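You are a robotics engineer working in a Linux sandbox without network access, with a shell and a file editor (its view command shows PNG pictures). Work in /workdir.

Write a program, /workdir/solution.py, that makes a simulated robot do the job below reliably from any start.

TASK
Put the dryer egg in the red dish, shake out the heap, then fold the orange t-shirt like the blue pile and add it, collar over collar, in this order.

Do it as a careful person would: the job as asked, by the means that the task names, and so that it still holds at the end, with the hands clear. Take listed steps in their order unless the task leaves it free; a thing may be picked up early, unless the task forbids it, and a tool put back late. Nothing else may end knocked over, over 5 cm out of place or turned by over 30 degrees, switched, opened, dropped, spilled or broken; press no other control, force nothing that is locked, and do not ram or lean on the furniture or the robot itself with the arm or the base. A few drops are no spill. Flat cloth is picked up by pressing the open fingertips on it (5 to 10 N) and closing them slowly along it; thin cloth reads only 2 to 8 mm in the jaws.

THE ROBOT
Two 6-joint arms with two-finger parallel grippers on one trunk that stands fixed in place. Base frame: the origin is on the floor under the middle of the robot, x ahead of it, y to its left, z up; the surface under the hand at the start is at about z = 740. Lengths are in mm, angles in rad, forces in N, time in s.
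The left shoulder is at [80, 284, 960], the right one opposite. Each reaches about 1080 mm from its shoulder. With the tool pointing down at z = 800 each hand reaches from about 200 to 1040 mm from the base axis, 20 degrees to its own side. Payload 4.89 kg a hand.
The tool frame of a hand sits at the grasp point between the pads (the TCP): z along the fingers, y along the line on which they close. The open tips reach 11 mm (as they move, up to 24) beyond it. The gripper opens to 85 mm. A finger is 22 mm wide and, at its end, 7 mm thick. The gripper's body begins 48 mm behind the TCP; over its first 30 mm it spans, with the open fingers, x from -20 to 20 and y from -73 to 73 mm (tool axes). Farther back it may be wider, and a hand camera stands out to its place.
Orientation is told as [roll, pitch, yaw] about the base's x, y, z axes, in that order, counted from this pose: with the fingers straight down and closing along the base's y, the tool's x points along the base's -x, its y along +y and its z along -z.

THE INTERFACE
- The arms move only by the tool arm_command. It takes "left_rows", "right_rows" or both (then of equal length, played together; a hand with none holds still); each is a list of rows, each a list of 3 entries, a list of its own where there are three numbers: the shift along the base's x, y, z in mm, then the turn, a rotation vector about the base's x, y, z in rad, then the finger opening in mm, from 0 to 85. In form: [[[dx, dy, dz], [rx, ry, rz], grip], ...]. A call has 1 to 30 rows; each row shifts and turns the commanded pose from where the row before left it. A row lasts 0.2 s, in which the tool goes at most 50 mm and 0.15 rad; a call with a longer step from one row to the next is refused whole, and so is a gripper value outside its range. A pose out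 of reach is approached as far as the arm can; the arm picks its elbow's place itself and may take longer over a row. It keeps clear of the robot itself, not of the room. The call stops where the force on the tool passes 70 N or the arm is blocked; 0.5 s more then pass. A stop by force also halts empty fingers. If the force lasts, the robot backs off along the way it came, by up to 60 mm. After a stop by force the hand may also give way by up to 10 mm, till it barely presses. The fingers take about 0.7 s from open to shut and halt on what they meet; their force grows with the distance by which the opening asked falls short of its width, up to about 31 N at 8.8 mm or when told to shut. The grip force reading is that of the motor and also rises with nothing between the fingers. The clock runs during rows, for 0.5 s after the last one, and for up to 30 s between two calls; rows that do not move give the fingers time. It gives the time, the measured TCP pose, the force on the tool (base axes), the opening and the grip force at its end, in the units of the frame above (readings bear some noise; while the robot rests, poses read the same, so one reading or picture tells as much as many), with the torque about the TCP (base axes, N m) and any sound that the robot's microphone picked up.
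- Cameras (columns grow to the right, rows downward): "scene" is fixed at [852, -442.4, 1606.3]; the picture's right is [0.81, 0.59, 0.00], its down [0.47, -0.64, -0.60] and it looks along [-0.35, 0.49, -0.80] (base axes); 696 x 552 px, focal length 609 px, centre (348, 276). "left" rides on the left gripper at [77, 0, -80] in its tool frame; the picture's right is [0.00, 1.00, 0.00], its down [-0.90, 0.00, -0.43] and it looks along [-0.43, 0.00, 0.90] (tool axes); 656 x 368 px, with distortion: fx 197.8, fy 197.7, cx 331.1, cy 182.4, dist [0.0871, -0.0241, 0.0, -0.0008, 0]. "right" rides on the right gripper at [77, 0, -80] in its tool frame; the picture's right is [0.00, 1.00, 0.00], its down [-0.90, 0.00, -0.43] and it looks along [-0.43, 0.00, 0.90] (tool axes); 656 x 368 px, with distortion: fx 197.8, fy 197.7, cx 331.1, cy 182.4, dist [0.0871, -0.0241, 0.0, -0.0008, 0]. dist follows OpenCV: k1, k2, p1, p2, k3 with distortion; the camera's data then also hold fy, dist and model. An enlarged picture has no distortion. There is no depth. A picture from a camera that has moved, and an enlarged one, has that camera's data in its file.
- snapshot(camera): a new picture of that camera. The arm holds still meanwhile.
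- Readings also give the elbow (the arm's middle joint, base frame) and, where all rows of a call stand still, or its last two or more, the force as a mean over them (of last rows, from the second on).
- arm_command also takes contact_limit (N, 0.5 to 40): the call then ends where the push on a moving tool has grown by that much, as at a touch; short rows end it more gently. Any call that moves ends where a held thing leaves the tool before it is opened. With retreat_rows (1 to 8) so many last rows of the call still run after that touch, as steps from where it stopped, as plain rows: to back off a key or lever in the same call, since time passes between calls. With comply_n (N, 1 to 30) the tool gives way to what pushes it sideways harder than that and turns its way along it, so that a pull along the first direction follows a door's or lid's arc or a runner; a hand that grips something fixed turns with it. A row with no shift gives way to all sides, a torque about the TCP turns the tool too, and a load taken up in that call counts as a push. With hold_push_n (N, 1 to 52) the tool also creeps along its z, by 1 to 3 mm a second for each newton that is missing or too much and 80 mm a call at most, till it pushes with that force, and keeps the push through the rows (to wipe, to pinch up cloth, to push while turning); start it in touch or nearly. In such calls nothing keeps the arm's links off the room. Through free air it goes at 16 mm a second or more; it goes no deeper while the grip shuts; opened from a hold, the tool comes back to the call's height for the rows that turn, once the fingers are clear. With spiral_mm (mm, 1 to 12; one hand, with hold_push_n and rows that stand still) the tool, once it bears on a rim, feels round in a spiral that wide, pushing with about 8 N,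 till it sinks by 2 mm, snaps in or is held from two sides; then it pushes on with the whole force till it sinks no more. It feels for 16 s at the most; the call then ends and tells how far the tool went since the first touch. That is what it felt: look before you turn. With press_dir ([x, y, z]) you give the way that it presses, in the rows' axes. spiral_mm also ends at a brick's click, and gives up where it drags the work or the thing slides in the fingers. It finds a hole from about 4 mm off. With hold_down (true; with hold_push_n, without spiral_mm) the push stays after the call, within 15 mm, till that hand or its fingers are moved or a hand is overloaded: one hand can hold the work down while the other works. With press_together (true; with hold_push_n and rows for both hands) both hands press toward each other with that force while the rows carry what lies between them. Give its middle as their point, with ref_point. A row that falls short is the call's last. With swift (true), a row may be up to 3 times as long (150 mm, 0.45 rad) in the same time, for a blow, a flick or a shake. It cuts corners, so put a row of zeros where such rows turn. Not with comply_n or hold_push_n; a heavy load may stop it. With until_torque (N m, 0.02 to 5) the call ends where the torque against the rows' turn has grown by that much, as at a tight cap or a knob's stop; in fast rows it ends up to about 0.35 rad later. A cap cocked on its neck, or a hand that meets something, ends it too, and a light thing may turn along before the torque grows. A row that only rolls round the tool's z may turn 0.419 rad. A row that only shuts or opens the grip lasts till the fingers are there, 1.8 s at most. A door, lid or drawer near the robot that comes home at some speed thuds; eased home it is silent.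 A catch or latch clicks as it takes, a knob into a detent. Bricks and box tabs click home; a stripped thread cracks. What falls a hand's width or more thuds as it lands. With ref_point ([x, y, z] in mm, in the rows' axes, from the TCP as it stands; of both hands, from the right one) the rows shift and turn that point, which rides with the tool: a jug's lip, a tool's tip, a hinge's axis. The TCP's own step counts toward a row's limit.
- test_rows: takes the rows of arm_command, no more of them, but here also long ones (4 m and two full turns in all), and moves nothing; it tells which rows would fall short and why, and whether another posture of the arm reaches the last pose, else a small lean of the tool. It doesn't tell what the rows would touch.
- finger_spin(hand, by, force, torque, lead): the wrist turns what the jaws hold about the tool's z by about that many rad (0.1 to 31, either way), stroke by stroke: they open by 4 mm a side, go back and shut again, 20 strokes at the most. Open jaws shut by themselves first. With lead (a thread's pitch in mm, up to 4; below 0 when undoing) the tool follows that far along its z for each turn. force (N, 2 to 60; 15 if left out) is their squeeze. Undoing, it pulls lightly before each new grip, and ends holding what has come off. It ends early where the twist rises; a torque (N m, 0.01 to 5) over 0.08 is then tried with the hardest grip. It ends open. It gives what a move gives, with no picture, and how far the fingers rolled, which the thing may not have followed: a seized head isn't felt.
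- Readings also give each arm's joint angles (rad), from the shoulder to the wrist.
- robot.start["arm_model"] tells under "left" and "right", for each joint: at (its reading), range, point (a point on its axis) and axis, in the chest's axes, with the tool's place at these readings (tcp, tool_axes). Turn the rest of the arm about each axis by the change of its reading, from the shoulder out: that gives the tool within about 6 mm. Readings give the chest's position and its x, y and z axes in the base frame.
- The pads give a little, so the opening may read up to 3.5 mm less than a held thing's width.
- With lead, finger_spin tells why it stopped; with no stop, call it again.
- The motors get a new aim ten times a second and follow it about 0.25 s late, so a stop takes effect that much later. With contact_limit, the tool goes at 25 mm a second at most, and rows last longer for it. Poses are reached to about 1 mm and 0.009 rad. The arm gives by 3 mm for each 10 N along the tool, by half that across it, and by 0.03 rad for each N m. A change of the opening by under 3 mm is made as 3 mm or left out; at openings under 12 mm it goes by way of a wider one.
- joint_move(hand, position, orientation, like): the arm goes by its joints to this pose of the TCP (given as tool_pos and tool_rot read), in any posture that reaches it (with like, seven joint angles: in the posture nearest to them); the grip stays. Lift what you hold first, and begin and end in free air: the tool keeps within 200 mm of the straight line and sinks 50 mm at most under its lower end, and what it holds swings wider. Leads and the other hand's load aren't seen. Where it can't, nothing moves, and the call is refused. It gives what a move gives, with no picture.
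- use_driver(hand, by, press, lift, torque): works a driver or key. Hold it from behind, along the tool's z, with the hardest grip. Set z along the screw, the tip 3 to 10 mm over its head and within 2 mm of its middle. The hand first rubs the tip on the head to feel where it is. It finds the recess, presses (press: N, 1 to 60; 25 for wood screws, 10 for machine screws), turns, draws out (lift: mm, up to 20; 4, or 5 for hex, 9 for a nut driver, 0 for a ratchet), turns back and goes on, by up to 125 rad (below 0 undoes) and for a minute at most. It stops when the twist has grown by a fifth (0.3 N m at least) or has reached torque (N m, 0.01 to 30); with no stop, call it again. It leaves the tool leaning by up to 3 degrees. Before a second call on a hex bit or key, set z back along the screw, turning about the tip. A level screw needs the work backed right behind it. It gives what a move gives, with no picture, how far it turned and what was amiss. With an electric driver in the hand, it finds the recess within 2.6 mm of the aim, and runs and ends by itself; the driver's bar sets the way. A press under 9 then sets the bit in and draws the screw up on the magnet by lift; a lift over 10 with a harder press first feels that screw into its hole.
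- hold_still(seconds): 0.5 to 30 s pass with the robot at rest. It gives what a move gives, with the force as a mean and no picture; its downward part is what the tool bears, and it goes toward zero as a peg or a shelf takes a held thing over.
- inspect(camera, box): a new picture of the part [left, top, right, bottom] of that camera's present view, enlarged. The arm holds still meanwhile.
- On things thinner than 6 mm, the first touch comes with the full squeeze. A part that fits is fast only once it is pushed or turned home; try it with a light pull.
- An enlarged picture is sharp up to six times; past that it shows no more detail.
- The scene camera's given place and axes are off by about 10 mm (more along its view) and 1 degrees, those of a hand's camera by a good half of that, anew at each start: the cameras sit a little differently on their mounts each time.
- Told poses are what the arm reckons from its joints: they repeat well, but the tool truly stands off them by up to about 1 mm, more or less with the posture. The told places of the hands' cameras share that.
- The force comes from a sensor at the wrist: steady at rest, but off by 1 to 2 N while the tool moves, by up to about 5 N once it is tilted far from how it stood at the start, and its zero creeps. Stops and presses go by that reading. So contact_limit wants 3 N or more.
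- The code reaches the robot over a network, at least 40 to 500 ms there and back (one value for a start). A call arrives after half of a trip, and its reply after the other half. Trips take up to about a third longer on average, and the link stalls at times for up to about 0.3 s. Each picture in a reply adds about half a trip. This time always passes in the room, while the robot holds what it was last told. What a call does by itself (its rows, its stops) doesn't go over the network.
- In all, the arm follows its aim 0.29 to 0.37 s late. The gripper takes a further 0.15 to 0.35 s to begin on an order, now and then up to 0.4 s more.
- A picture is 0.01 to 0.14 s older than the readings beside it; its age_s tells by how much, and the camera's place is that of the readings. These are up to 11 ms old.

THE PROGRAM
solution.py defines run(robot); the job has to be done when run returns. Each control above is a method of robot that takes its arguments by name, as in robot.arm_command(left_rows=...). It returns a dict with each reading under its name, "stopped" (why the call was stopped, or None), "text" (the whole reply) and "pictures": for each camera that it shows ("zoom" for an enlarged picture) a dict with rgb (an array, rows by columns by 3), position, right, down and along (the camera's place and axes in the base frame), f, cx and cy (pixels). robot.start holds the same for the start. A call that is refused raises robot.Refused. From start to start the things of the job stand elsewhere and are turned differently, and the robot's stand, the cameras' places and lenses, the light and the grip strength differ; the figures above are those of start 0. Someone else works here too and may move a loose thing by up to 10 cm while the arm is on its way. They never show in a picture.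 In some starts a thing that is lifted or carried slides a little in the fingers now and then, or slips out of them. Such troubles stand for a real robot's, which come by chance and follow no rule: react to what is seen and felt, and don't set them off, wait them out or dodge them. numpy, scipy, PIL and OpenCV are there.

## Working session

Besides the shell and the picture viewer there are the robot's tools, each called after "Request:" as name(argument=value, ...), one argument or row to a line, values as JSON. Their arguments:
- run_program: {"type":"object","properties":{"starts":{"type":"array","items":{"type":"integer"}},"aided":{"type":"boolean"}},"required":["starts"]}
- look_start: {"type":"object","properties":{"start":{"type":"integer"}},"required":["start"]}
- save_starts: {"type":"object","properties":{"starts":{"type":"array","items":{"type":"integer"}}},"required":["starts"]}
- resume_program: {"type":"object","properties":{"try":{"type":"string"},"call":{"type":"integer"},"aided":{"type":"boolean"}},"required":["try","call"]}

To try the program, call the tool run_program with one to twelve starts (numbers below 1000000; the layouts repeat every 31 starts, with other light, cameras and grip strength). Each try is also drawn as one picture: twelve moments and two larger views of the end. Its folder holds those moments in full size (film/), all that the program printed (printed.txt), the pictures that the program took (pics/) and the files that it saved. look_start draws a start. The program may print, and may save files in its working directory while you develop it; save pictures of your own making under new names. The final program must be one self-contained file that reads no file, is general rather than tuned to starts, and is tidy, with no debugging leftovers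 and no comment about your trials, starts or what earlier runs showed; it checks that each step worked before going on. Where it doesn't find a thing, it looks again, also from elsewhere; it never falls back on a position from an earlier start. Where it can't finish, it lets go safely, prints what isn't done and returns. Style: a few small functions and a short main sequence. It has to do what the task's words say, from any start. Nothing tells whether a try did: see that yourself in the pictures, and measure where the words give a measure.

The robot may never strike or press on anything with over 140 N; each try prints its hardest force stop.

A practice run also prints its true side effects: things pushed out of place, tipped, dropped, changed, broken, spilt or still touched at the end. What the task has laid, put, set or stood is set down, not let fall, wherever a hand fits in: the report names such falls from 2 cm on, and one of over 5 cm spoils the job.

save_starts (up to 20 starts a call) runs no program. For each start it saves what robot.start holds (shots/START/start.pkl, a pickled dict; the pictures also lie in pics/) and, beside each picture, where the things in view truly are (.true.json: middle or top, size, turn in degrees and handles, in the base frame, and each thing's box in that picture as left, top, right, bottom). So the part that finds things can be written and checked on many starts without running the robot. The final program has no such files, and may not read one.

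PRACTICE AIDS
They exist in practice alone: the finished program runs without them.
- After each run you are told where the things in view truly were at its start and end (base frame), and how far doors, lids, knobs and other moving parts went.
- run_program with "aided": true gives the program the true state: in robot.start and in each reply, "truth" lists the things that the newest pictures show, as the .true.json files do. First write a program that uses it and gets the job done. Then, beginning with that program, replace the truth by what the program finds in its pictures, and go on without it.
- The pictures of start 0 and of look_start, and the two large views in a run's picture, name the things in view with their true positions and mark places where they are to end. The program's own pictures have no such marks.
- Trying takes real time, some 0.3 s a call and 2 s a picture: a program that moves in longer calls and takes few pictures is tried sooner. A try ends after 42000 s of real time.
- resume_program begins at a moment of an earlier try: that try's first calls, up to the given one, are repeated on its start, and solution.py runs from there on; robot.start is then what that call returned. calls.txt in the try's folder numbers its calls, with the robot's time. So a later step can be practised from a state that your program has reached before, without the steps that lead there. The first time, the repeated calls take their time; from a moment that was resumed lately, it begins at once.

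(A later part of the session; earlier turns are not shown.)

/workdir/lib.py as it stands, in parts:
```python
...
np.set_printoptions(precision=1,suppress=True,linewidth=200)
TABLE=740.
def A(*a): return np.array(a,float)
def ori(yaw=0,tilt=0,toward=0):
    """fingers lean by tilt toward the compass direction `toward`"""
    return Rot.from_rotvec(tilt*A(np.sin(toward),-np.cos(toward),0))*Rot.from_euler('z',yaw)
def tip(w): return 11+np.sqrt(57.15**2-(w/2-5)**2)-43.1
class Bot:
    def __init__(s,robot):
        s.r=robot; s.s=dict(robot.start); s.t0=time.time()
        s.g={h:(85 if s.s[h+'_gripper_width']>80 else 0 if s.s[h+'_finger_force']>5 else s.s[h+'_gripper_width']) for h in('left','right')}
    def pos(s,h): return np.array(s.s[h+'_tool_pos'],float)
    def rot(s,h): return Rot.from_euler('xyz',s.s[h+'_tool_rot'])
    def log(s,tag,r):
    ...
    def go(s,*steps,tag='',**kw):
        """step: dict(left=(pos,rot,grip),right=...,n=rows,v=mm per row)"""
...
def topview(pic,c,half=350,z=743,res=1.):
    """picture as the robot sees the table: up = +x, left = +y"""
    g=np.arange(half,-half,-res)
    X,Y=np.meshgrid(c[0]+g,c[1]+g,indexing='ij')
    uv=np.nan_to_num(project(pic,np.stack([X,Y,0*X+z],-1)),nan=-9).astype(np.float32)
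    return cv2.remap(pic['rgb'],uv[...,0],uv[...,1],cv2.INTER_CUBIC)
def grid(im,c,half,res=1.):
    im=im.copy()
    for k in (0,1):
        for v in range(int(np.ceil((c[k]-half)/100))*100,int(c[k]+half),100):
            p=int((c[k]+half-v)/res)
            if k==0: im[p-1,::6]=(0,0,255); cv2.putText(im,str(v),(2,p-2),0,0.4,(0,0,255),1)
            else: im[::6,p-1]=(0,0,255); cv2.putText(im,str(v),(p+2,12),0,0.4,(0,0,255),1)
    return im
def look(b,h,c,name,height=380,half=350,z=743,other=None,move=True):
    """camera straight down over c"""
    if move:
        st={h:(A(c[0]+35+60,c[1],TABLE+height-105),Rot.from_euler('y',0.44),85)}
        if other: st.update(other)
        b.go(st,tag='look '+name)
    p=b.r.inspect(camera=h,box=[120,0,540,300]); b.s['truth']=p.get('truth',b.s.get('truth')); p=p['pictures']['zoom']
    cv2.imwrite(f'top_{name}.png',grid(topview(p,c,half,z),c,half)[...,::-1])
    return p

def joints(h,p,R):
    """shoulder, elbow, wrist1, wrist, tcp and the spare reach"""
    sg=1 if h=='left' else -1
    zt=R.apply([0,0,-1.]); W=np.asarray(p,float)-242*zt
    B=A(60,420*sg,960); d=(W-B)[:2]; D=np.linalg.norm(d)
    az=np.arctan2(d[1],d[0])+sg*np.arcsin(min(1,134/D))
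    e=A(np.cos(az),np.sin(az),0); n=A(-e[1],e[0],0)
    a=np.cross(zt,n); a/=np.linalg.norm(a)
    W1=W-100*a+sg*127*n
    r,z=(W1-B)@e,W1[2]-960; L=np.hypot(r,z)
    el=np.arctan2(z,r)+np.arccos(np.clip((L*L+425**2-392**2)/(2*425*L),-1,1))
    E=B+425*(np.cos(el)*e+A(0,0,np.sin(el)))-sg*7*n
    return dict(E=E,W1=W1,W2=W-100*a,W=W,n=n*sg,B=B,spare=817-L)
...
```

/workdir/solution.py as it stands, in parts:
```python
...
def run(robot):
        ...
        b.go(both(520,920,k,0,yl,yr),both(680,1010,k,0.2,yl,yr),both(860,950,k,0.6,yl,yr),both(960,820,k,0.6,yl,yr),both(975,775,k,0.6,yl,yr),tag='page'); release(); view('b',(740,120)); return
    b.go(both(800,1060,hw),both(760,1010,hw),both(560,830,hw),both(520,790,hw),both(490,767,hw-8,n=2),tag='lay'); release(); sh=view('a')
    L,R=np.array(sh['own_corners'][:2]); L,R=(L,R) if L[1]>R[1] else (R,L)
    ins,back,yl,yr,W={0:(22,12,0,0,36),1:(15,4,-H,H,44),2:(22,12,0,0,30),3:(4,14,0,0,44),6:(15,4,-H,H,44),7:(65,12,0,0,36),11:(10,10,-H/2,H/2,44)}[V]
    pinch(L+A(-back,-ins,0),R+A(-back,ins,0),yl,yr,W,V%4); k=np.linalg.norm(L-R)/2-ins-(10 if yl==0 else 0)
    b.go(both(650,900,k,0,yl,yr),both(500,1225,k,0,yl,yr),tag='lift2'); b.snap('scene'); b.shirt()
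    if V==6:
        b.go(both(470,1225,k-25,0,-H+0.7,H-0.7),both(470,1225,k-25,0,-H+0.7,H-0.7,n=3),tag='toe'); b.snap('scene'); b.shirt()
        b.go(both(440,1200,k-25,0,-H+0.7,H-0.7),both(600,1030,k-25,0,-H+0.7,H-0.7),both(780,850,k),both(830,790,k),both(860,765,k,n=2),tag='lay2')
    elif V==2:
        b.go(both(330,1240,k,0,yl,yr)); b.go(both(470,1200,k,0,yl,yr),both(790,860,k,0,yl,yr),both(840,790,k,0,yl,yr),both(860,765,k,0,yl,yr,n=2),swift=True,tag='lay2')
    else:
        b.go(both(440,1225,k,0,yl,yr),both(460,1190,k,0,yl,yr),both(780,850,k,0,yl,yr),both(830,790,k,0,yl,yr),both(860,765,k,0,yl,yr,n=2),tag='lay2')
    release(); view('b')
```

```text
   shirt {'centre': [559.0, 103.0, 1016.0], 'corners': [[542.0, -129.0, 1072.0], [562.0, -133.0, 1097.0], [560.0, 371.0, 1099.0], [555.0, 368.0, 1092.0]], 'top_z': 1114.0, 'own_corners': [[553.0, 232.0, 815.0], [548.0, -58.0, 844.0], [562.0, -124.0, 1070.0], [560.0, 363.0, 1095.0]], 'lies_open': 0.14, 'neck': [583.0, 124.0, 997.0]}
[28.0 s | 657] lay L [490.  346.8 768.5] w3.6 F[ 1.2 -0.5  2.6] R [ 490.4 -107.6  768.3] w3.6 F[1.1 2.4 0.6] 
[31.2 s | 682] release L [490.  346.5 837. ] w44.9 F[ 0.   0.1 -0.1] R [ 489.6 -108.   837. ] w44.9 F[ 0.   1.1 -0.4] 
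[34.7 s | 684] look a L [ 724.3  128.9 1093.3] w84.8 F[-1.2 -0.3  0.8] R [ 500.1 -300.1 1001.4] w84.8 F[-0.4  1.  -0.4]  left hand out of reach, approached as far as the arm can: row 12 (row 12: joint 3 at its end (1 is at the shoulder); short by 19.0 mm and 0.07 rad)
{'stopped': None, 'clock': 34.7, 'left hand out of reach, approached as far as the arm can': 'row 12 (row 12: joint 3 at its end (1 is at the shoulder); short by 19.0 mm and 0.07 rad)', "left joints allow a turn about the tool's z of": [3.142, -2.793], "right joints allow a turn about the tool's z of": [2.967, -2.967], 'chest position': [0.0, 0.2, 960.0], 'chest axes': [[1.0, -0.0001, 0.0001], [0.0001, 1.0, 0.0], [-0.0001, 0.0, 1.0]], 'pictures': {}}
Traceback (most recent call last):
  File "solution.py", line 46, in run
    b.go(both(800,1060,hw),both(760,1010,hw),both(560,830,hw),both(520,790,hw),both(490,767,hw-8,n=2),tag='lay'); release(); sh=view('a')
                                                                                                                                ~~~~^^^^^
  File "solution.py", line 21, in view
    look(b,'left',c,n,height=470,other=dict(right=(A(500,-300,1000),ori(),85))); return b.shirt()
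    ~~~~^^^^^^^^^^^^^^^^^^^^^^^^^^^^^^^^^^^^^^^^^^^^^^^^^^^^^^^^^^^^^^^^^^^^^^^
  File "/workdir/lib.py", line 87, in look
    b.go(st,tag='look '+name)
    ~~~~^^^^^^^^^^^^^^^^^^^^^
  File "/workdir/lib.py", line 44, in go
    print({k:v for k,v in r.items() if not k.startswith(('left_','right_','text','truth'))}); raise RuntimeError('short')
                                                                                              ^^^^^^^^^^^^^^^^^^^^^^^^^^^
RuntimeError: short

start 229: the program crashed; ended at 25 s after 9 calls; force stops 0; side effects: none; picture: runs/009_start229/film.png
truly, at the start (base frame, mm): dryer egg middle [414.0, -89.0, 761.0], turned 178.0 degrees; egg dish top [431.0, -332.0, 745.0], turned -74.0 degrees; orange t-shirt middle [550.0, 349.0, 770.0], its own corners (two of the hem, then the upper outer ends) [[516.0, 344.0, 748.0], [540.0, 332.0, 741.0], [591.0, 254.0, 741.0], [541.0, 452.0, 742.0]], the middle of its top edge [596.0, 358.0, 742.0], 21% lying open; folded blue t-shirt middle [668.0, -313.0, 771.0], turned -91.0 degrees; folded blue t-shirt middle [666.0, -312.0, 750.0], turned -94.0 degrees; red dish middle [431.0, -332.0, 755.0], turned -74.0 degrees
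truly, at the end (base frame, mm): dryer egg middle [414.0, -89.0, 761.0], turned 178.0 degrees; egg dish top [431.0, -332.0, 745.0], turned -74.0 degrees; orange t-shirt middle [569.0, 104.0, 745.0], its own corners (two of the hem, then the upper outer ends) [[763.0, 243.0, 742.0], [735.0, -67.0, 752.0], [531.0, -101.0, 752.0], [497.0, 349.0, 745.0]], the middle of its top edge [601.0, 124.0, 747.0], 67% lying open; red dish middle [431.0, -332.0, 755.0], turned -74.0 degrees; folded blue t-shirt middle [668.0, -313.0, 771.0], turned -91.0 degrees; folded blue t-shirt middle [666.0, -312.0, 750.0], turned -94.0 degrees
s line, as far along as the tool got
   shirt {'centre': [558.0, 101.0, 1017.0], 'corners': [[560.0, -130.0, 1098.0], [563.0, -132.0, 1093.0], [560.0, 368.0, 1099.0], [559.0, 369.0, 1101.0]], 'top_z': 1112.0, 'own_corners': [[553.0, 230.0, 819.0], [545.0, -58.0, 846.0], [570.0, -105.0, 1073.0], [561.0, 359.0, 1094.0]], 'lies_open': 0.13, 'neck': [576.0, 120.0, 996.0]}
[18.2 s | 392] lay L [490.2 345.7 768.1] w3.7 F[1.1 0.1 2.2] R [ 491.  -105.8  768.5] w3.7 F[0.9 1.1 0.3] 
[21.0 s | 437] release L [490.  344.6 836.6] w44.9 F[-0.2 -0.4 -0.8] R [ 490.4 -106.   838.1] w44.9 F[-0.5 -0.6 -0.6] 
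[25.1 s | 441] look a L [ 723.8  130.  1093.7] w84.7 F[ 0.2 -1.5 -0.9] R [ 499.7 -299.3 1000.4] w84.7 F[-0.9 -1.1  0. ]  left hand out of reach, approached as far as the arm can: row 12 (row 12: joint 3 at its end (1 is at the shoulder); short by 19.0 mm and 0.07 rad)
{'stopped': None, 'clock': 25.1, 'left hand out of reach, approached as far as the arm can': 'row 12 (row 12: joint 3 at its end (1 is at the shoulder); short by 19.0 mm and 0.07 rad)', "left joints allow a turn about the tool's z of": [3.142, -2.793], "right joints allow a turn about the tool's z of": [2.967, -2.967], 'chest position': [-0.2, -0.1, 960.1], 'chest axes': [[1.0, 0.0, 0.0], [0.0, 1.0, 0.0], [0.0, 0.0, 1.0]], 'pictures': {}}
Traceback (most recent call last):
  File "solution.py", line 46, in run
    b.go(both(800,1060,hw),both(760,1010,hw),both(560,830,hw),both(520,790,hw),both(490,767,hw-8,n=2),tag='lay'); release(); sh=view('a')
                                                                                                                                ~~~~^^^^^
  File "solution.py", line 21, in view
    look(b,'left',c,n,height=470,other=dict(right=(A(500,-300,1000),ori(),85))); return b.shirt()
    ~~~~^^^^^^^^^^^^^^^^^^^^^^^^^^^^^^^^^^^^^^^^^^^^^^^^^^^^^^^^^^^^^^^^^^^^^^^
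  File "/workdir/lib.py", line 87, in look
    b.go(st,tag='look '+name)
    ~~~~^^^^^^^^^^^^^^^^^^^^^
  File "/workdir/lib.py", line 44, in go
    print({k:v for k,v in r.items() if not k.startswith(('left_','right_','text','truth'))}); raise RuntimeError('short')
                                                                                              ^^^^^^^^^^^^^^^^^^^^^^^^^^^
RuntimeError: short

start 260: the program crashed; ended at 30 s after 9 calls; force stops 0; side effects: none; picture: runs/009_start260/film.png
truly, at the start (base frame, mm): dryer egg middle [414.0, -89.0, 761.0], turned 178.0 degrees; egg dish top [431.0, -332.0, 745.0], turned -74.0 degrees; orange t-shirt middle [550.0, 349.0, 770.0], its own corners (two of the hem, then the upper outer ends) [[516.0, 344.0, 748.0], [540.0, 332.0, 741.0], [591.0, 254.0, 741.0], [541.0, 452.0, 742.0]], the middle of its top edge [596.0, 358.0, 742.0], 21% lying open; folded blue t-shirt middle [668.0, -313.0, 771.0], turned -91.0 degrees; folded blue t-shirt middle [666.0, -312.0, 750.0], turned -94.0 degrees; red dish middle [431.0, -332.0, 755.0], turned -74.0 degrees
truly, at the end (base frame, mm): dryer egg middle [414.0, -89.0, 761.0], turned 178.0 degrees; egg dish top [431.0, -332.0, 745.0], turned -74.0 degrees; orange t-shirt middle [521.0, 99.0, 748.0], its own corners (two of the hem, then the upper outer ends) [[409.0, 230.0, 742.0], [439.0, -71.0, 742.0], [536.0, -120.0, 743.0], [510.0, 347.0, 746.0]], the middle of its top edge [608.0, 120.0, 742.0], 45% lying open; red dish middle [431.0, -332.0, 755.0], turned -74.0 degrees; folded blue t-shirt middle [668.0, -313.0, 771.0], turned -91.0 degrees; folded blue t-shirt middle [666.0, -312.0, 750.0], turned -94.0 degrees
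l got
   shirt {'centre': [560.0, 98.0, 1019.0], 'corners': [[561.0, -130.0, 1097.0], [567.0, -131.0, 1094.0], [560.0, 369.0, 1097.0], [559.0, 370.0, 1099.0]], 'top_z': 1115.0, 'own_corners': [[561.0, 222.0, 821.0], [552.0, -58.0, 850.0], [568.0, -115.0, 1066.0], [561.0, 359.0, 1093.0]], 'lies_open': 0.13, 'neck': [575.0, 120.0, 996.0]}
[23.6 s | 586] tent L [499.6 345.3 768.3] w4.0 F[ 1.1 -0.5  2.1] R [ 500.4 -106.5  769.4] w3.5 F[1.1 0.9 1.9] 
[26.4 s | 615] release L [500.4 344.1 837.4] w44.9 F[0.7 0.1 0.1] R [ 500.3 -106.6  839. ] w45.5 F[ 0.3  0.  -0.2] 
[30.0 s | 618] look a L [ 724.3  129.6 1092.7] w84.7 F[0.1 0.  1.5] R [ 500.1 -299.8  999.4] w85.1 F[ 0.2  0.4 -0.3]  left hand out of reach, approached as far as the arm can: row 12 (row 12: joint 3 at its end (1 is at the shoulder); short by 20.0 mm and 0.07 rad)
{'stopped': None, 'clock': 30.0, 'left hand out of reach, approached as far as the arm can': 'row 12 (row 12: joint 3 at its end (1 is at the shoulder); short by 20.0 mm and 0.07 rad)', "left joints allow a turn about the tool's z of": [3.142, -2.793], "right joints allow a turn about the tool's z of": [2.967, -2.967], 'chest position': [0.0, -0.2, 960.0], 'chest axes': [[1.0, -0.0001, 0.0], [0.0001, 1.0, 0.0], [0.0, 0.0, 1.0]], 'pictures': {}}
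Traceback (most recent call last):
  File "solution.py", line 34, in run
    b.go(both(400,1060,hw),both(420,1010,hw),both(620,890,hw),both(590,830,hw),both(520,785,hw),both(500,768,hw-8),tag='tent'); release(); sh=view('a')
                                                                                                                                              ~~~~^^^^^
  File "solution.py", line 21, in view
    look(b,'left',c,n,height=470,other=dict(right=(A(500,-300,1000),ori(),85))); return b.shirt()
    ~~~~^^^^^^^^^^^^^^^^^^^^^^^^^^^^^^^^^^^^^^^^^^^^^^^^^^^^^^^^^^^^^^^^^^^^^^^
  File "/workdir/lib.py", line 87, in look
    b.go(st,tag='look '+name)
    ~~~~^^^^^^^^^^^^^^^^^^^^^
  File "/workdir/lib.py", line 44, in go
    print({k:v for k,v in r.items() if not k.startswith(('left_','right_','text','truth'))}); raise RuntimeError('short')
                                                                                              ^^^^^^^^^^^^^^^^^^^^^^^^^^^
RuntimeError: short

start 291: the program crashed; ended at 28 s after 9 calls; force stops 0; side effects: none; picture: runs/009_start291/film.png
truly, at the start (base frame, mm): dryer egg middle [414.0, -89.0, 761.0], turned 178.0 degrees; egg dish top [431.0, -332.0, 745.0], turned -74.0 degrees; orange t-shirt middle [550.0, 349.0, 770.0], its own corners (two of the hem, then the upper outer ends) [[516.0, 344.0, 748.0], [540.0, 332.0, 741.0], [591.0, 254.0, 741.0], [541.0, 452.0, 742.0]], the middle of its top edge [596.0, 358.0, 742.0], 21% lying open; folded blue t-shirt middle [668.0, -313.0, 771.0], turned -91.0 degrees; folded blue t-shirt middle [666.0, -312.0, 750.0], turned -94.0 degrees; red dish middle [431.0, -332.0, 755.0], turned -74.0 degrees
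truly, at the end (base frame, mm): dryer egg middle [414.0, -89.0, 761.0], turned 178.0 degrees; egg dish top [431.0, -332.0, 745.0], turned -74.0 degrees; orange t-shirt middle [521.0, 103.0, 748.0], its own corners (two of the hem, then the upper outer ends) [[407.0, 239.0, 742.0], [432.0, -68.0, 750.0], [544.0, -118.0, 753.0], [501.0, 351.0, 746.0]], the middle of its top edge [612.0, 125.0, 742.0], 47% lying open; red dish middle [431.0, -332.0, 755.0], turned -74.0 degrees; folded blue t-shirt middle [668.0, -313.0, 771.0], turned -91.0 degrees; folded blue t-shirt middle [666.0, -312.0, 750.0], turned -94.0 degrees
 got
   shirt {'centre': [558.0, 102.0, 1017.0], 'corners': [[562.0, -134.0, 1095.0], [560.0, 371.0, 1100.0], [560.0, 371.0, 1100.0], [537.0, -123.0, 1068.0]], 'top_z': 1114.0, 'own_corners': [[555.0, 229.0, 819.0], [542.0, -59.0, 845.0], [550.0, -124.0, 1064.0], [561.0, 363.0, 1095.0]], 'lies_open': 0.15, 'neck': [589.0, 126.0, 1002.0]}
[21.1 s | 514] tent L [499.3 347.9 768.6] w3.5 F[ 1.2 -0.8  3.7] R [ 501.6 -107.9  768.1] w3.5 F[0.8 0.8 0.3] 
[24.0 s | 577] release L [499.2 347.6 837.9] w44.7 F[-0.4 -0.2 -0.3] R [ 500.7 -108.   837.7] w44.7 F[ 1.1  0.4 -0.8] 
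[27.8 s | 581] look a L [ 724.7  130.  1092.9] w84.7 F[-1.3 -1.6 -0.7] R [ 499.6 -300.   999.6] w84.7 F[ 0.2  0.  -1. ]  left hand out of reach, approached as far as the arm can: row 12 (row 12: joint 3 at its end (1 is at the shoulder); short by 20.0 mm and 0.07 rad)
{'stopped': None, 'clock': 27.8, 'left hand out of reach, approached as far as the arm can': 'row 12 (row 12: joint 3 at its end (1 is at the shoulder); short by 20.0 mm and 0.07 rad)', "left joints allow a turn about the tool's z of": [3.142, -2.793], "right joints allow a turn about the tool's z of": [2.967, -2.967], 'chest position': [0.1, -0.0, 959.9], 'chest axes': [[1.0, 0.0, 0.0], [0.0, 1.0, 0.0], [0.0, 0.0, 1.0]], 'pictures': {}}
Traceback (most recent call last):
  File "solution.py", line 34, in run
    b.go(both(400,1060,hw),both(420,1010,hw),both(620,890,hw),both(590,830,hw),both(520,785,hw),both(500,768,hw-8),tag='tent'); release(); sh=view('a')
                                                                                                                                              ~~~~^^^^^
  File "solution.py", line 21, in view
    look(b,'left',c,n,height=470,other=dict(right=(A(500,-300,1000),ori(),85))); return b.shirt()
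    ~~~~^^^^^^^^^^^^^^^^^^^^^^^^^^^^^^^^^^^^^^^^^^^^^^^^^^^^^^^^^^^^^^^^^^^^^^^
  File "/workdir/lib.py", line 87, in look
    b.go(st,tag='look '+name)
    ~~~~^^^^^^^^^^^^^^^^^^^^^
  File "/workdir/lib.py", line 44, in go
    print({k:v for k,v in r.items() if not k.startswith(('left_','right_','text','truth'))}); raise RuntimeError('short')
                                                                                              ^^^^^^^^^^^^^^^^^^^^^^^^^^^
RuntimeError: short

start 322: the program crashed; ended at 24 s after 9 calls; force stops 0; side effects: none; picture: runs/009_start322/film.png
truly, at the start (base frame, mm): dryer egg middle [414.0, -89.0, 761.0], turned 178.0 degrees; egg dish top [431.0, -332.0, 745.0], turned -74.0 degrees; orange t-shirt middle [550.0, 349.0, 770.0], its own corners (two of the hem, then the upper outer ends) [[516.0, 344.0, 748.0], [540.0, 332.0, 741.0], [591.0, 254.0, 741.0], [541.0, 452.0, 742.0]], the middle of its top edge [596.0, 358.0, 742.0], 21% lying open; folded blue t-shirt middle [668.0, -313.0, 771.0], turned -91.0 degrees; folded blue t-shirt middle [666.0, -312.0, 750.0], turned -94.0 degrees; red dish middle [431.0, -332.0, 755.0], turned -74.0 degrees
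truly, at the end (base frame, mm): dryer egg middle [414.0, -89.0, 761.0], turned 178.0 degrees; egg dish top [431.0, -332.0, 745.0], turned -74.0 degrees; orange t-shirt middle [608.0, 106.0, 746.0], its own corners (two of the hem, then the upper outer ends) [[407.0, 243.0, 742.0], [437.0, -64.0, 751.0], [664.0, -110.0, 741.0], [699.0, 349.0, 741.0]], the middle of its top edge [595.0, 123.0, 743.0], 68% lying open; red dish middle [431.0, -332.0, 755.0], turned -74.0 degrees; folded blue t-shirt middle [668.0, -313.0, 771.0], turned -91.0 degrees; folded blue t-shirt middle [666.0, -312.0, 750.0], turned -94.0 degrees
ng as the tool got
   shirt {'centre': [559.0, 101.0, 1019.0], 'corners': [[561.0, -133.0, 1098.0], [560.0, 368.0, 1099.0], [559.0, 370.0, 1100.0], [559.0, -132.0, 1104.0]], 'top_z': 1114.0, 'own_corners': [[561.0, 229.0, 819.0], [545.0, -59.0, 847.0], [569.0, -114.0, 1072.0], [561.0, 359.0, 1098.0]], 'lies_open': 0.13, 'neck': [574.0, 119.0, 999.0]}
[18.5 s | 440] under L [690.1 346.9 769.6] w3.6 F[-0.1 -1.5  1.6] R [ 690.2 -107.9  770.3] w3.6 F[-1.2  1.   1.2] 
[21.5 s | 516] release L [690.4 346.7 837.7] w44.8 F[ 0.5 -0.3 -0.8] R [ 690.1 -108.1  838. ] w45.2 F[-0.5  0.1 -0.5] 
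[24.4 s | 519] look a L [ 731.1  133.9 1087.3] w84.8 F[ 0.6 -0.1  0.5] R [ 500.4 -299.6 1000.1] w85.2 F[ 0.   0.1 -0.7]  left hand out of reach, approached as far as the arm can: row 11 (row 11: joint 3 at its end (1 is at the shoulder); short by 23.0 mm and 0.105 rad)
{'stopped': None, 'clock': 24.4, 'left hand out of reach, approached as far as the arm can': 'row 11 (row 11: joint 3 at its end (1 is at the shoulder); short by 23.0 mm and 0.105 rad)', "left joints allow a turn about the tool's z of": [3.142, -2.967], "right joints allow a turn about the tool's z of": [2.967, -2.967], 'chest position': [0.1, 0.2, 959.8], 'chest axes': [[1.0, -0.0002, -0.0002], [0.0002, 1.0, 0.0], [0.0002, 0.0, 1.0]], 'pictures': {}}
Traceback (most recent call last):
  File "solution.py", line 41, in run
    b.go(both(380,1060,hw),both(400,1010,hw),both(620,830,hw),both(660,790,hw),both(690,768,hw-8),tag='under'); release(); sh=view('a')
                                                                                                                              ~~~~^^^^^
  File "solution.py", line 21, in view
    look(b,'left',c,n,height=470,other=dict(right=(A(500,-300,1000),ori(),85))); return b.shirt()
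    ~~~~^^^^^^^^^^^^^^^^^^^^^^^^^^^^^^^^^^^^^^^^^^^^^^^^^^^^^^^^^^^^^^^^^^^^^^^
  File "/workdir/lib.py", line 87, in look
    b.go(st,tag='look '+name)
    ~~~~^^^^^^^^^^^^^^^^^^^^^
  File "/workdir/lib.py", line 44, in go
    print({k:v for k,v in r.items() if not k.startswith(('left_','right_','text','truth'))}); raise RuntimeError('short')
                                                                                              ^^^^^^^^^^^^^^^^^^^^^^^^^^^
RuntimeError: short

start 353: the program crashed; ended at 25 s after 9 calls; force stops 0; side effects: none; picture: runs/009_start353/film.png
truly, at the start (base frame, mm): dryer egg middle [414.0, -89.0, 761.0], turned 178.0 degrees; egg dish top [431.0, -332.0, 745.0], turned -74.0 degrees; orange t-shirt middle [550.0, 349.0, 770.0], its own corners (two of the hem, then the upper outer ends) [[516.0, 344.0, 748.0], [540.0, 332.0, 741.0], [591.0, 254.0, 741.0], [541.0, 452.0, 742.0]], the middle of its top edge [596.0, 358.0, 742.0], 21% lying open; folded blue t-shirt middle [668.0, -313.0, 771.0], turned -91.0 degrees; folded blue t-shirt middle [666.0, -312.0, 750.0], turned -94.0 degrees; red dish middle [431.0, -332.0, 755.0], turned -74.0 degrees
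truly, at the end (base frame, mm): dryer egg middle [414.0, -89.0, 761.0], turned 178.0 degrees; egg dish top [431.0, -332.0, 745.0], turned -74.0 degrees; orange t-shirt middle [567.0, 98.0, 746.0], its own corners (two of the hem, then the upper outer ends) [[760.0, 233.0, 753.0], [733.0, -69.0, 742.0], [533.0, -107.0, 756.0], [497.0, 346.0, 745.0]], the middle of its top edge [598.0, 119.0, 746.0], 67% lying open; red dish middle [431.0, -332.0, 755.0], turned -74.0 degrees; folded blue t-shirt middle [668.0, -313.0, 771.0], turned -91.0 degrees; folded blue t-shirt middle [666.0, -312.0, 750.0], turned -94.0 degrees
 along as the tool got
   shirt {'centre': [559.0, 99.0, 1020.0], 'corners': [[562.0, -133.0, 1095.0], [560.0, 371.0, 1095.0], [559.0, 371.0, 1100.0], [560.0, -132.0, 1101.0]], 'top_z': 1114.0, 'own_corners': [[563.0, 223.0, 822.0], [547.0, -57.0, 850.0], [564.0, -113.0, 1068.0], [561.0, 355.0, 1092.0]], 'lies_open': 0.13, 'neck': [576.0, 120.0, 998.0]}
[18.6 s | 427] lay L [490.6 346.4 768.2] w3.6 F[ 1.  -1.6  5.5] R [ 490.5 -107.   768.6] w3.6 F[0.2 1.1 0.7] 
[21.4 s | 501] release L [489.4 346.6 836.3] w44.6 F[-0.2 -0.4 -0.3] R [ 489.7 -107.2  838. ] w44.6 F[-0.2  0.6 -0.1] 
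[24.6 s | 508] look a L [ 724.7  129.3 1092.9] w85.0 F[-0.6  0.3  0. ] R [ 501.3 -300.1 1000.1] w85.0 F[-0.3  0.4 -0.6]  left hand out of reach, approached as far as the arm can: row 12 (row 12: joint 3 at its end (1 is at the shoulder); short by 19.0 mm and 0.07 rad)
{'stopped': None, 'clock': 24.6, 'left hand out of reach, approached as far as the arm can': 'row 12 (row 12: joint 3 at its end (1 is at the shoulder); short by 19.0 mm and 0.07 rad)', "left joints allow a turn about the tool's z of": [3.142, -2.793], "right joints allow a turn about the tool's z of": [2.967, -2.967], 'chest position': [0.2, 0.1, 960.0], 'chest axes': [[1.0, -0.0001, 0.0], [0.0001, 1.0, -0.0001], [0.0, 0.0001, 1.0]], 'pictures': {}}
Traceback (most recent call last):
  File "solution.py", line 46, in run
    b.go(both(800,1060,hw),both(760,1010,hw),both(560,830,hw),both(520,790,hw),both(490,767,hw-8,n=2),tag='lay'); release(); sh=view('a')
                                                                                                                                ~~~~^^^^^
  File "solution.py", line 21, in view
    look(b,'left',c,n,height=470,other=dict(right=(A(500,-300,1000),ori(),85))); return b.shirt()
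    ~~~~^^^^^^^^^^^^^^^^^^^^^^^^^^^^^^^^^^^^^^^^^^^^^^^^^^^^^^^^^^^^^^^^^^^^^^^
  File "/workdir/lib.py", line 87, in look
    b.go(st,tag='look '+name)
    ~~~~^^^^^^^^^^^^^^^^^^^^^
  File "/workdir/lib.py", line 44, in go
    print({k:v for k,v in r.items() if not k.startswith(('left_','right_','text','truth'))}); raise RuntimeError('short')
                                                                                              ^^^^^^^^^^^^^^^^^^^^^^^^^^^
RuntimeError: short
```

```bash
cd /workdir; python3 - <<'EOF'
s=open('lib.py').read()
s=s.replace("TABLE=740.\n","TABLE=740.\nimport builtins\ndef print(*a,flush=True):\n    with open('log.txt','a') as f: builtins.print(*a,file=f)\n")
s=s.replace("""print({k:v for k,v in r.items() if not k.startswith(('left_','right_','text','truth'))}); raise RuntimeError('short')""","""builtins.print('SHORT',tag)""")
i=s.index('def look(');j=s.index('def joints')
s=s[:i]+'''def look(b,h,c,name,height=480,half=320,z=743,other=None,move=True):
    if move:
        st={h:(A(c[0]-40,c[1],TABLE+height-80),ori(),85)}
        if other: st.update(other)
        b.go(st,tag='look '+name)
    p=b.r.inspect(camera=h,box=[150,0,510,260]); b.s['truth']=p.get('truth',b.s.get('truth')); p=p['pictures']['zoom']
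    cv2.imwrite(f'top_{name}.png',grid(topview(p,c,half,z),c,half)[...,::-1])
    return p

'''+s[j:]
open('lib.py','w').write(s)
EOF
cat > mock.py <<'EOF'
"""Kinematic stand-in: checks row limits and reach, nothing else."""
import numpy as np, pickle, json, os, sys, runpy, copy
sys.path.insert(0,'/workdir')
from lib import joints, Rot
class Mock:
    class Refused(Exception): pass
    def __init__(s,start,truths=(),over=None):
        s.start=pickle.load(open(f'/workdir/shots/{start}/start.pkl','rb'))
        s.start.update(over or {})
        T=[]
        for c in('scene','left','right'): T+=json.load(open(f'/workdir/shots/{start}/pics/000_{c}.true.json'))['things']
        s.start['truth']=T; s.s=copy.deepcopy(s.start); s.truths=list(truths); s.n=0; s.t=0
    def reply(s,**k):
        r={a:b for a,b in s.s.items() if a not in('pictures','arm_model')}; r.update(text='',stopped=None,pictures={},clock=round(s.t,1)); r.update(k); return r
    def arm_command(s,swift=False,contact_limit=None,**kw):
        s.n+=1; k=3 if swift else 1
        rows={h:kw[h+'_rows'] for h in('left','right') if h+'_rows' in kw}
        N=len(next(iter(rows.values()))); assert 1<=N<=30
        if contact_limit: N=min(N,2)
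        worst={h:999 for h in rows}; near=999
        for i in range(N):
            for h in rows:
                d,w,g=rows[h][i]; assert np.linalg.norm(d)<=50*k and np.linalg.norm(w)<=0.15*k and 0<=g<=85,(d,w,g)
                p=np.array(s.s[h+'_tool_pos'])+d; R=Rot.from_rotvec(w)*Rot.from_euler('xyz',s.s[h+'_tool_rot'])
                s.s[h+'_tool_pos']=p.tolist(); s.s[h+'_tool_rot']=R.as_euler('xyz').tolist(); s.s[h+'_gripper_width']=max(g,3.5)
                worst[h]=min(worst[h],joints(h,p,R)['spare'])
        for h,v in worst.items():
            if v<3: print(f'   call {s.n}: {h} spare {v:.0f} ends at',np.round(s.s[h+'_tool_pos']))
        s.t+=N*0.2+0.8
        return s.reply()
    def snapshot(s,camera): return s.reply(pictures={camera:s.start['pictures'][camera]})
    def inspect(s,camera,box):
        if s.truths: s.s['truth']=[dict(s.truths.pop(0),name='orange t-shirt')]+s.s['truth']
        return s.reply(pictures={'zoom':s.start['pictures'][camera]})
    def hold_still(s,seconds): return s.reply()
def dry(start,name,truths=(),over=None):
    os.makedirs(f'/workdir/tmp/dry_start{name}',exist_ok=True); os.chdir(f'/workdir/tmp/dry_start{name}')
    m=Mock(start,truths,over); runpy.run_path('/workdir/solution.py')['run'](m); print(name,'ok',m.n,'calls',round(m.t),'s')
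EOF
python3 - <<'EOF'
from mock import *
a=dict(own_corners=[[770,243,748],[740,-73,749],[532,-112,755],[501,349,746]],neck=[601,125,746])
u=dict(own_corners=[[402,241,748],[434,-62,749],[532,-112,755],[501,349,746]],neck=[601,125,746])
for V in range(12): dry(12,12+31*V,[u if V in(5,10) else a])
EOF
python3 -c "
import cv2,numpy as np,glob
ims=[cv2.imread(sorted(glob.glob(f'/workdir/runs/009_start{s}/film/*'))[-1]) for s in (136,260,167,322)]
cv2.imwrite('/workdir/tmp/v.png',np.vstack([np.hstack(ims[:2]),np.hstack(ims[2:])]))"; grep -h -E 'down|close' runs/009_start{12,43,74,105}/printed.txt | cut -c1-150
```

```text
12 ok 14 calls 37 s
43 ok 14 calls 38 s
74 ok 15 calls 38 s
105 ok 14 calls 36 s
136 ok 14 calls 36 s
167 ok 13 calls 35 s
198 ok 15 calls 41 s
   call 13: right spare -3 ends at [860.  36. 835.]
229 ok 14 calls 37 s
260 ok 14 calls 36 s
291 ok 14 calls 36 s
322 ok 13 calls 35 s
353 ok 14 calls 36 s
[7.0 s | 24] down L [529.6 440.4 765. ] w40.5 F[-0.7  0.   5. ] R [599.8 253.8 766.7] w40.5 F[-0.5 -0.1  7.1] 
[9.9 s | 140] close0 L [529.7 440.1 766.2] w4.1 F[-0.7 -0.4  8.5] R [599.3 253.7 768.1] w4.1 F[-1.4  0.1  9.5] 
[6.6 s | 24] down L [529.  440.2 765.2] w40.0 F[-0.6  0.2  5.1] R [599.7 254.4 765.8] w40.3 F[-0.2  0.   5.9] 
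[10.3 s | 176] close1 L [529.9 440.2 766.6] w3.8 F[-0.2 -1.7 10.4] R [598.3 254.4 767.1] w3.5 F[-1.2  0.4  9.2] 
[7.1 s | 29] down L [528.5 440.4 764.5] w40.3 F[-0.8 -0.1  4.2] R [598.9 254.3 766.3] w40.9 F[-0.2 -1.1  7.9] 
[15.2 s | 339] close2 L [528.1 440.4 766.6] w3.6 F[ 0.5 -0.9  2.6] R [598.1 254.7 767.8] w6.3 F[-2.3 -0.4 10.4] 
[7.0 s | 25] down L [528.6 440.8 765.1] w40.1 F[-0.6  0.5  4.7] R [600.  253.9 765.5] w40.5 F[-1.2 -1.   6.2] 
[9.6 s | 121] close3 L [529.8 440.9 766.9] w4.8 F[ 1.2 -0.5  6.8] R [598.3 254.1 766.8] w3.7 F[-2.6 -0.8 11.2] 
```

```bash
cd /workdir; sed -i 's/V%4/3/g; s/both(860,765/both(850,765/g; s/both(830,790/both(825,790/g' solution.py; python3 - <<'EOF'
from mock import *
a=dict(own_corners=[[770,243,748],[740,-73,749],[532,-112,755],[501,349,746]],neck=[601,125,746])
for V in (7,): dry(12,12+31*V,[a])
EOF
```

```text
229 ok 14 calls 37 s
```

Request:
run_program(
  starts=[12,43,74,136,167,198,229,260,291],
  aided=true,
)

```text
start 12: the program ran to its end; ended at 45 s after 18 calls; force stops 0; side effects: none; picture: runs/010_start12/film.png
truly, at the start (base frame, mm): dryer egg middle [414.0, -89.0, 761.0], turned 178.0 degrees; egg dish top [431.0, -332.0, 745.0], turned -74.0 degrees; orange t-shirt middle [550.0, 349.0, 770.0], its own corners (two of the hem, then the upper outer ends) [[516.0, 344.0, 748.0], [540.0, 332.0, 741.0], [591.0, 254.0, 741.0], [541.0, 452.0, 742.0]], the middle of its top edge [596.0, 358.0, 742.0], 21% lying open; folded blue t-shirt middle [668.0, -313.0, 771.0], turned -91.0 degrees; folded blue t-shirt middle [666.0, -312.0, 750.0], turned -94.0 degrees; red dish middle [431.0, -332.0, 755.0], turned -74.0 degrees
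truly, at the end (base frame, mm): dryer egg middle [414.0, -89.0, 761.0], turned 178.0 degrees; egg dish top [431.0, -332.0, 745.0], turned -74.0 degrees; orange t-shirt middle [639.0, 109.0, 745.0], its own corners (two of the hem, then the upper outer ends) [[859.0, 267.0, 742.0], [869.0, -29.0, 742.0], [567.0, -28.0, 741.0], [548.0, 248.0, 741.0]], the middle of its top edge [439.0, 106.0, 742.0], 90% lying open; red dish middle [431.0, -332.0, 755.0], turned -74.0 degrees; folded blue t-shirt middle [668.0, -313.0, 771.0], turned -91.0 degrees; folded blue t-shirt middle [666.0, -312.0, 750.0], turned -94.0 degrees

start 43: the program ran to its end; ended at 42 s after 18 calls; force stops 0; side effects: none; picture: runs/010_start43/film.png
truly, at the start (base frame, mm): dryer egg middle [414.0, -89.0, 761.0], turned 178.0 degrees; egg dish top [431.0, -332.0, 745.0], turned -74.0 degrees; orange t-shirt middle [550.0, 349.0, 770.0], its own corners (two of the hem, then the upper outer ends) [[516.0, 344.0, 748.0], [540.0, 332.0, 741.0], [591.0, 254.0, 741.0], [541.0, 452.0, 742.0]], the middle of its top edge [596.0, 358.0, 742.0], 21% lying open; folded blue t-shirt middle [668.0, -313.0, 771.0], turned -91.0 degrees; folded blue t-shirt middle [666.0, -312.0, 750.0], turned -94.0 degrees; red dish middle [431.0, -332.0, 755.0], turned -74.0 degrees
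truly, at the end (base frame, mm): dryer egg middle [414.0, -89.0, 761.0], turned 178.0 degrees; egg dish top [431.0, -332.0, 745.0], turned -74.0 degrees; orange t-shirt middle [641.0, 113.0, 744.0], its own corners (two of the hem, then the upper outer ends) [[861.0, 275.0, 742.0], [850.0, -38.0, 742.0], [558.0, -53.0, 741.0], [549.0, 257.0, 741.0]], the middle of its top edge [442.0, 115.0, 742.0], 93% lying open; red dish middle [431.0, -332.0, 755.0], turned -74.0 degrees; folded blue t-shirt middle [668.0, -313.0, 771.0], turned -91.0 degrees; folded blue t-shirt middle [666.0, -312.0, 750.0], turned -94.0 degrees

start 74: the program ran to its end; ended at 48 s after 19 calls; force stops 0; side effects: none; picture: runs/010_start74/film.png
truly, at the start (base frame, mm): dryer egg middle [414.0, -89.0, 761.0], turned 178.0 degrees; egg dish top [431.0, -332.0, 745.0], turned -74.0 degrees; orange t-shirt middle [550.0, 349.0, 770.0], its own corners (two of the hem, then the upper outer ends) [[516.0, 344.0, 748.0], [540.0, 332.0, 741.0], [591.0, 254.0, 741.0], [541.0, 452.0, 742.0]], the middle of its top edge [596.0, 358.0, 742.0], 21% lying open; folded blue t-shirt middle [668.0, -313.0, 771.0], turned -91.0 degrees; folded blue t-shirt middle [666.0, -312.0, 750.0], turned -94.0 degrees; red dish middle [431.0, -332.0, 755.0], turned -74.0 degrees
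truly, at the end (base frame, mm): dryer egg middle [414.0, -89.0, 761.0], turned 178.0 degrees; egg dish top [431.0, -332.0, 745.0], turned -74.0 degrees; orange t-shirt middle [636.0, 106.0, 744.0], its own corners (two of the hem, then the upper outer ends) [[857.0, 256.0, 742.0], [864.0, -35.0, 744.0], [516.0, -52.0, 741.0], [534.0, 229.0, 741.0]], the middle of its top edge [436.0, 104.0, 742.0], 89% lying open; red dish middle [431.0, -332.0, 755.0], turned -74.0 degrees; folded blue t-shirt middle [668.0, -313.0, 771.0], turned -91.0 degrees; folded blue t-shirt middle [666.0, -312.0, 750.0], turned -94.0 degrees

start 136: the program ran to its end; ended at 44 s after 18 calls; force stops 0; side effects: none; picture: runs/010_start136/film.png
truly, at the start (base frame, mm): dryer egg middle [414.0, -89.0, 761.0], turned 178.0 degrees; egg dish top [431.0, -332.0, 745.0], turned -74.0 degrees; orange t-shirt middle [550.0, 349.0, 770.0], its own corners (two of the hem, then the upper outer ends) [[516.0, 344.0, 748.0], [540.0, 332.0, 741.0], [591.0, 254.0, 741.0], [541.0, 452.0, 742.0]], the middle of its top edge [596.0, 358.0, 742.0], 21% lying open; folded blue t-shirt middle [668.0, -313.0, 771.0], turned -91.0 degrees; folded blue t-shirt middle [666.0, -312.0, 750.0], turned -94.0 degrees; red dish middle [431.0, -332.0, 755.0], turned -74.0 degrees
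truly, at the end (base frame, mm): dryer egg middle [414.0, -89.0, 761.0], turned 178.0 degrees; egg dish top [431.0, -332.0, 745.0], turned -74.0 degrees; orange t-shirt middle [474.0, 101.0, 751.0], its own corners (two of the hem, then the upper outer ends) [[607.0, 230.0, 742.0], [564.0, -46.0, 742.0], [449.0, -107.0, 764.0], [479.0, 343.0, 752.0]], the middle of its top edge [475.0, 120.0, 757.0], 43% lying open; red dish middle [431.0, -332.0, 755.0], turned -74.0 degrees; folded blue t-shirt middle [668.0, -313.0, 771.0], turned -91.0 degrees; folded blue t-shirt middle [666.0, -312.0, 750.0], turned -94.0 degrees

start 167: the program ran to its end; ended at 44 s after 16 calls; force stops 0; side effects: none; picture: runs/010_start167/film.png
truly, at the start (base frame, mm): dryer egg middle [414.0, -89.0, 761.0], turned 178.0 degrees; egg dish top [431.0, -332.0, 745.0], turned -74.0 degrees; orange t-shirt middle [550.0, 349.0, 770.0], its own corners (two of the hem, then the upper outer ends) [[516.0, 344.0, 748.0], [540.0, 332.0, 741.0], [591.0, 254.0, 741.0], [541.0, 452.0, 742.0]], the middle of its top edge [596.0, 358.0, 742.0], 21% lying open; folded blue t-shirt middle [668.0, -313.0, 771.0], turned -91.0 degrees; red dish middle [431.0, -332.0, 755.0], turned -74.0 degrees; folded blue t-shirt middle [666.0, -312.0, 750.0], turned -94.0 degrees
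truly, at the end (base frame, mm): dryer egg middle [414.0, -89.0, 761.0], turned 178.0 degrees; egg dish top [431.0, -332.0, 745.0], turned -74.0 degrees; orange t-shirt middle [808.0, 93.0, 745.0], its own corners (two of the hem, then the upper outer ends) [[973.0, 246.0, 753.0], [972.0, -67.0, 748.0], [697.0, -132.0, 741.0], [711.0, 342.0, 743.0]], the middle of its top edge [629.0, 100.0, 742.0], 86% lying open; red dish middle [431.0, -332.0, 755.0], turned -74.0 degrees; folded blue t-shirt middle [668.0, -313.0, 771.0], turned -91.0 degrees; folded blue t-shirt middle [666.0, -312.0, 750.0], turned -94.0 degrees

start 198: the program ran to its end; ended at 52 s after 20 calls; force stops 0; side effects: none; picture: runs/010_start198/film.png
truly, at the start (base frame, mm): dryer egg middle [414.0, -89.0, 761.0], turned 178.0 degrees; egg dish top [431.0, -332.0, 745.0], turned -74.0 degrees; orange t-shirt middle [550.0, 349.0, 770.0], its own corners (two of the hem, then the upper outer ends) [[516.0, 344.0, 748.0], [540.0, 332.0, 741.0], [591.0, 254.0, 741.0], [541.0, 452.0, 742.0]], the middle of its top edge [596.0, 358.0, 742.0], 21% lying open; folded blue t-shirt middle [668.0, -313.0, 771.0], turned -91.0 degrees; folded blue t-shirt middle [666.0, -312.0, 750.0], turned -94.0 degrees; red dish middle [431.0, -332.0, 755.0], turned -74.0 degrees
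truly, at the end (base frame, mm): dryer egg middle [414.0, -89.0, 761.0], turned 178.0 degrees; egg dish top [431.0, -332.0, 745.0], turned -74.0 degrees; orange t-shirt middle [642.0, 112.0, 745.0], its own corners (two of the hem, then the upper outer ends) [[852.0, 274.0, 742.0], [860.0, -41.0, 749.0], [548.0, -61.0, 741.0], [548.0, 257.0, 741.0]], the middle of its top edge [474.0, 114.0, 741.0], 90% lying open; red dish middle [431.0, -332.0, 755.0], turned -74.0 degrees; folded blue t-shirt middle [668.0, -313.0, 771.0], turned -91.0 degrees; folded blue t-shirt middle [666.0, -312.0, 750.0], turned -94.0 degrees

start 229: the program ran to its end; ended at 44 s after 18 calls; force stops 0; side effects: none; picture: runs/010_start229/film.png
truly, at the start (base frame, mm): dryer egg middle [414.0, -89.0, 761.0], turned 178.0 degrees; egg dish top [431.0, -332.0, 745.0], turned -74.0 degrees; orange t-shirt middle [550.0, 349.0, 770.0], its own corners (two of the hem, then the upper outer ends) [[516.0, 344.0, 748.0], [540.0, 332.0, 741.0], [591.0, 254.0, 741.0], [541.0, 452.0, 742.0]], the middle of its top edge [596.0, 358.0, 742.0], 21% lying open; folded blue t-shirt middle [668.0, -313.0, 771.0], turned -91.0 degrees; folded blue t-shirt middle [666.0, -312.0, 750.0], turned -94.0 degrees; red dish middle [431.0, -332.0, 755.0], turned -74.0 degrees
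truly, at the end (base frame, mm): dryer egg middle [414.0, -89.0, 761.0], turned 178.0 degrees; egg dish top [431.0, -332.0, 745.0], turned -74.0 degrees; orange t-shirt middle [642.0, 108.0, 749.0], its own corners (two of the hem, then the upper outer ends) [[851.0, 190.0, 742.0], [845.0, 13.0, 741.0], [547.0, -32.0, 741.0], [555.0, 211.0, 741.0]], the middle of its top edge [445.0, 84.0, 742.0], 69% lying open; red dish middle [431.0, -332.0, 755.0], turned -74.0 degrees; folded blue t-shirt middle [668.0, -313.0, 771.0], turned -91.0 degrees; folded blue t-shirt middle [666.0, -312.0, 750.0], turned -94.0 degrees

start 260: the program ran to its end; ended at 50 s after 18 calls; force stops 0; side effects: none; picture: runs/010_start260/film.png
truly, at the start (base frame, mm): dryer egg middle [414.0, -89.0, 761.0], turned 178.0 degrees; egg dish top [431.0, -332.0, 745.0], turned -74.0 degrees; orange t-shirt middle [550.0, 349.0, 770.0], its own corners (two of the hem, then the upper outer ends) [[516.0, 344.0, 748.0], [540.0, 332.0, 741.0], [591.0, 254.0, 741.0], [541.0, 452.0, 742.0]], the middle of its top edge [596.0, 358.0, 742.0], 21% lying open; folded blue t-shirt middle [668.0, -313.0, 771.0], turned -91.0 degrees; folded blue t-shirt middle [666.0, -312.0, 750.0], turned -94.0 degrees; red dish middle [431.0, -332.0, 755.0], turned -74.0 degrees
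truly, at the end (base frame, mm): dryer egg middle [414.0, -89.0, 761.0], turned 178.0 degrees; egg dish top [431.0, -332.0, 745.0], turned -74.0 degrees; orange t-shirt middle [506.0, 79.0, 754.0], its own corners (two of the hem, then the upper outer ends) [[601.0, 42.0, 742.0], [603.0, -40.0, 747.0], [517.0, -64.0, 749.0], [532.0, 298.0, 751.0]], the middle of its top edge [460.0, 122.0, 762.0], 42% lying open; red dish middle [431.0, -332.0, 755.0], turned -74.0 degrees; folded blue t-shirt middle [668.0, -313.0, 771.0], turned -91.0 degrees; folded blue t-shirt middle [666.0, -312.0, 750.0], turned -94.0 degrees

start 291: the program ran to its end; ended at 45 s after 18 calls; force stops 0; side effects: none; picture: runs/010_start291/film.png
truly, at the start (base frame, mm): dryer egg middle [414.0, -89.0, 761.0], turned 178.0 degrees; egg dish top [431.0, -332.0, 745.0], turned -74.0 degrees; orange t-shirt middle [550.0, 349.0, 770.0], its own corners (two of the hem, then the upper outer ends) [[516.0, 344.0, 748.0], [540.0, 332.0, 741.0], [591.0, 254.0, 741.0], [541.0, 452.0, 742.0]], the middle of its top edge [596.0, 358.0, 742.0], 21% lying open; folded blue t-shirt middle [668.0, -313.0, 771.0], turned -91.0 degrees; folded blue t-shirt middle [666.0, -312.0, 750.0], turned -94.0 degrees; red dish middle [431.0, -332.0, 755.0], turned -74.0 degrees
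truly, at the end (base frame, mm): dryer egg middle [414.0, -89.0, 761.0], turned 178.0 degrees; egg dish top [431.0, -332.0, 745.0], turned -74.0 degrees; orange t-shirt middle [502.0, 134.0, 747.0], its own corners (two of the hem, then the upper outer ends) [[588.0, 310.0, 741.0], [737.0, 55.0, 748.0], [489.0, -76.0, 751.0], [453.0, 324.0, 755.0]], the middle of its top edge [486.0, 121.0, 748.0], 68% lying open; red dish middle [431.0, -332.0, 755.0], turned -74.0 degrees; folded blue t-shirt middle [668.0, -313.0, 771.0], turned -91.0 degrees; folded blue t-shirt middle [666.0, -312.0, 750.0], turned -94.0 degrees
```

```bash
cd /workdir; cat > mont.py <<'EOF'
import sys,glob,cv2,numpy as np,re
pat,cols,sc=sys.argv[1],int(sys.argv[2]),float(sys.argv[3])
fs=[]
for p in pat.split(','): fs+=sorted(glob.glob(p),key=lambda f:[int(x) for x in re.findall(r'\d+',f)])
ims=[]
for f in fs:
    im=cv2.resize(cv2.imread(f),None,fx=sc,fy=sc,interpolation=cv2.INTER_AREA if sc<1 else cv2.INTER_CUBIC)
    t=f.replace('runs/','').replace('start','').replace('.png','').replace('pics/','')
    cv2.putText(im,t,(4,im.shape[0]-6),0,0.5,(0,0,0),3); cv2.putText(im,t,(4,im.shape[0]-6),0,0.5,(0,255,0),1); ims.append(im)
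h=max(i.shape[0] for i in ims); w=max(i.shape[1] for i in ims)
ims=[cv2.copyMakeBorder(i,0,h-i.shape[0],0,w-i.shape[1],0) for i in ims]
while len(ims)%cols: ims.append(ims[0]*0)
cv2.imwrite('tmp/v.png',np.vstack([np.hstack(ims[i:i+cols]) for i in range(0,len(ims),cols)])); print(len(fs))
EOF
python3 mont.py 'runs/010_*/top_b.png,runs/010_start136/top_a.png,runs/010_start167/top_a.png,runs/010_start43/top_a.png' 4 0.62
```

```text
12
```

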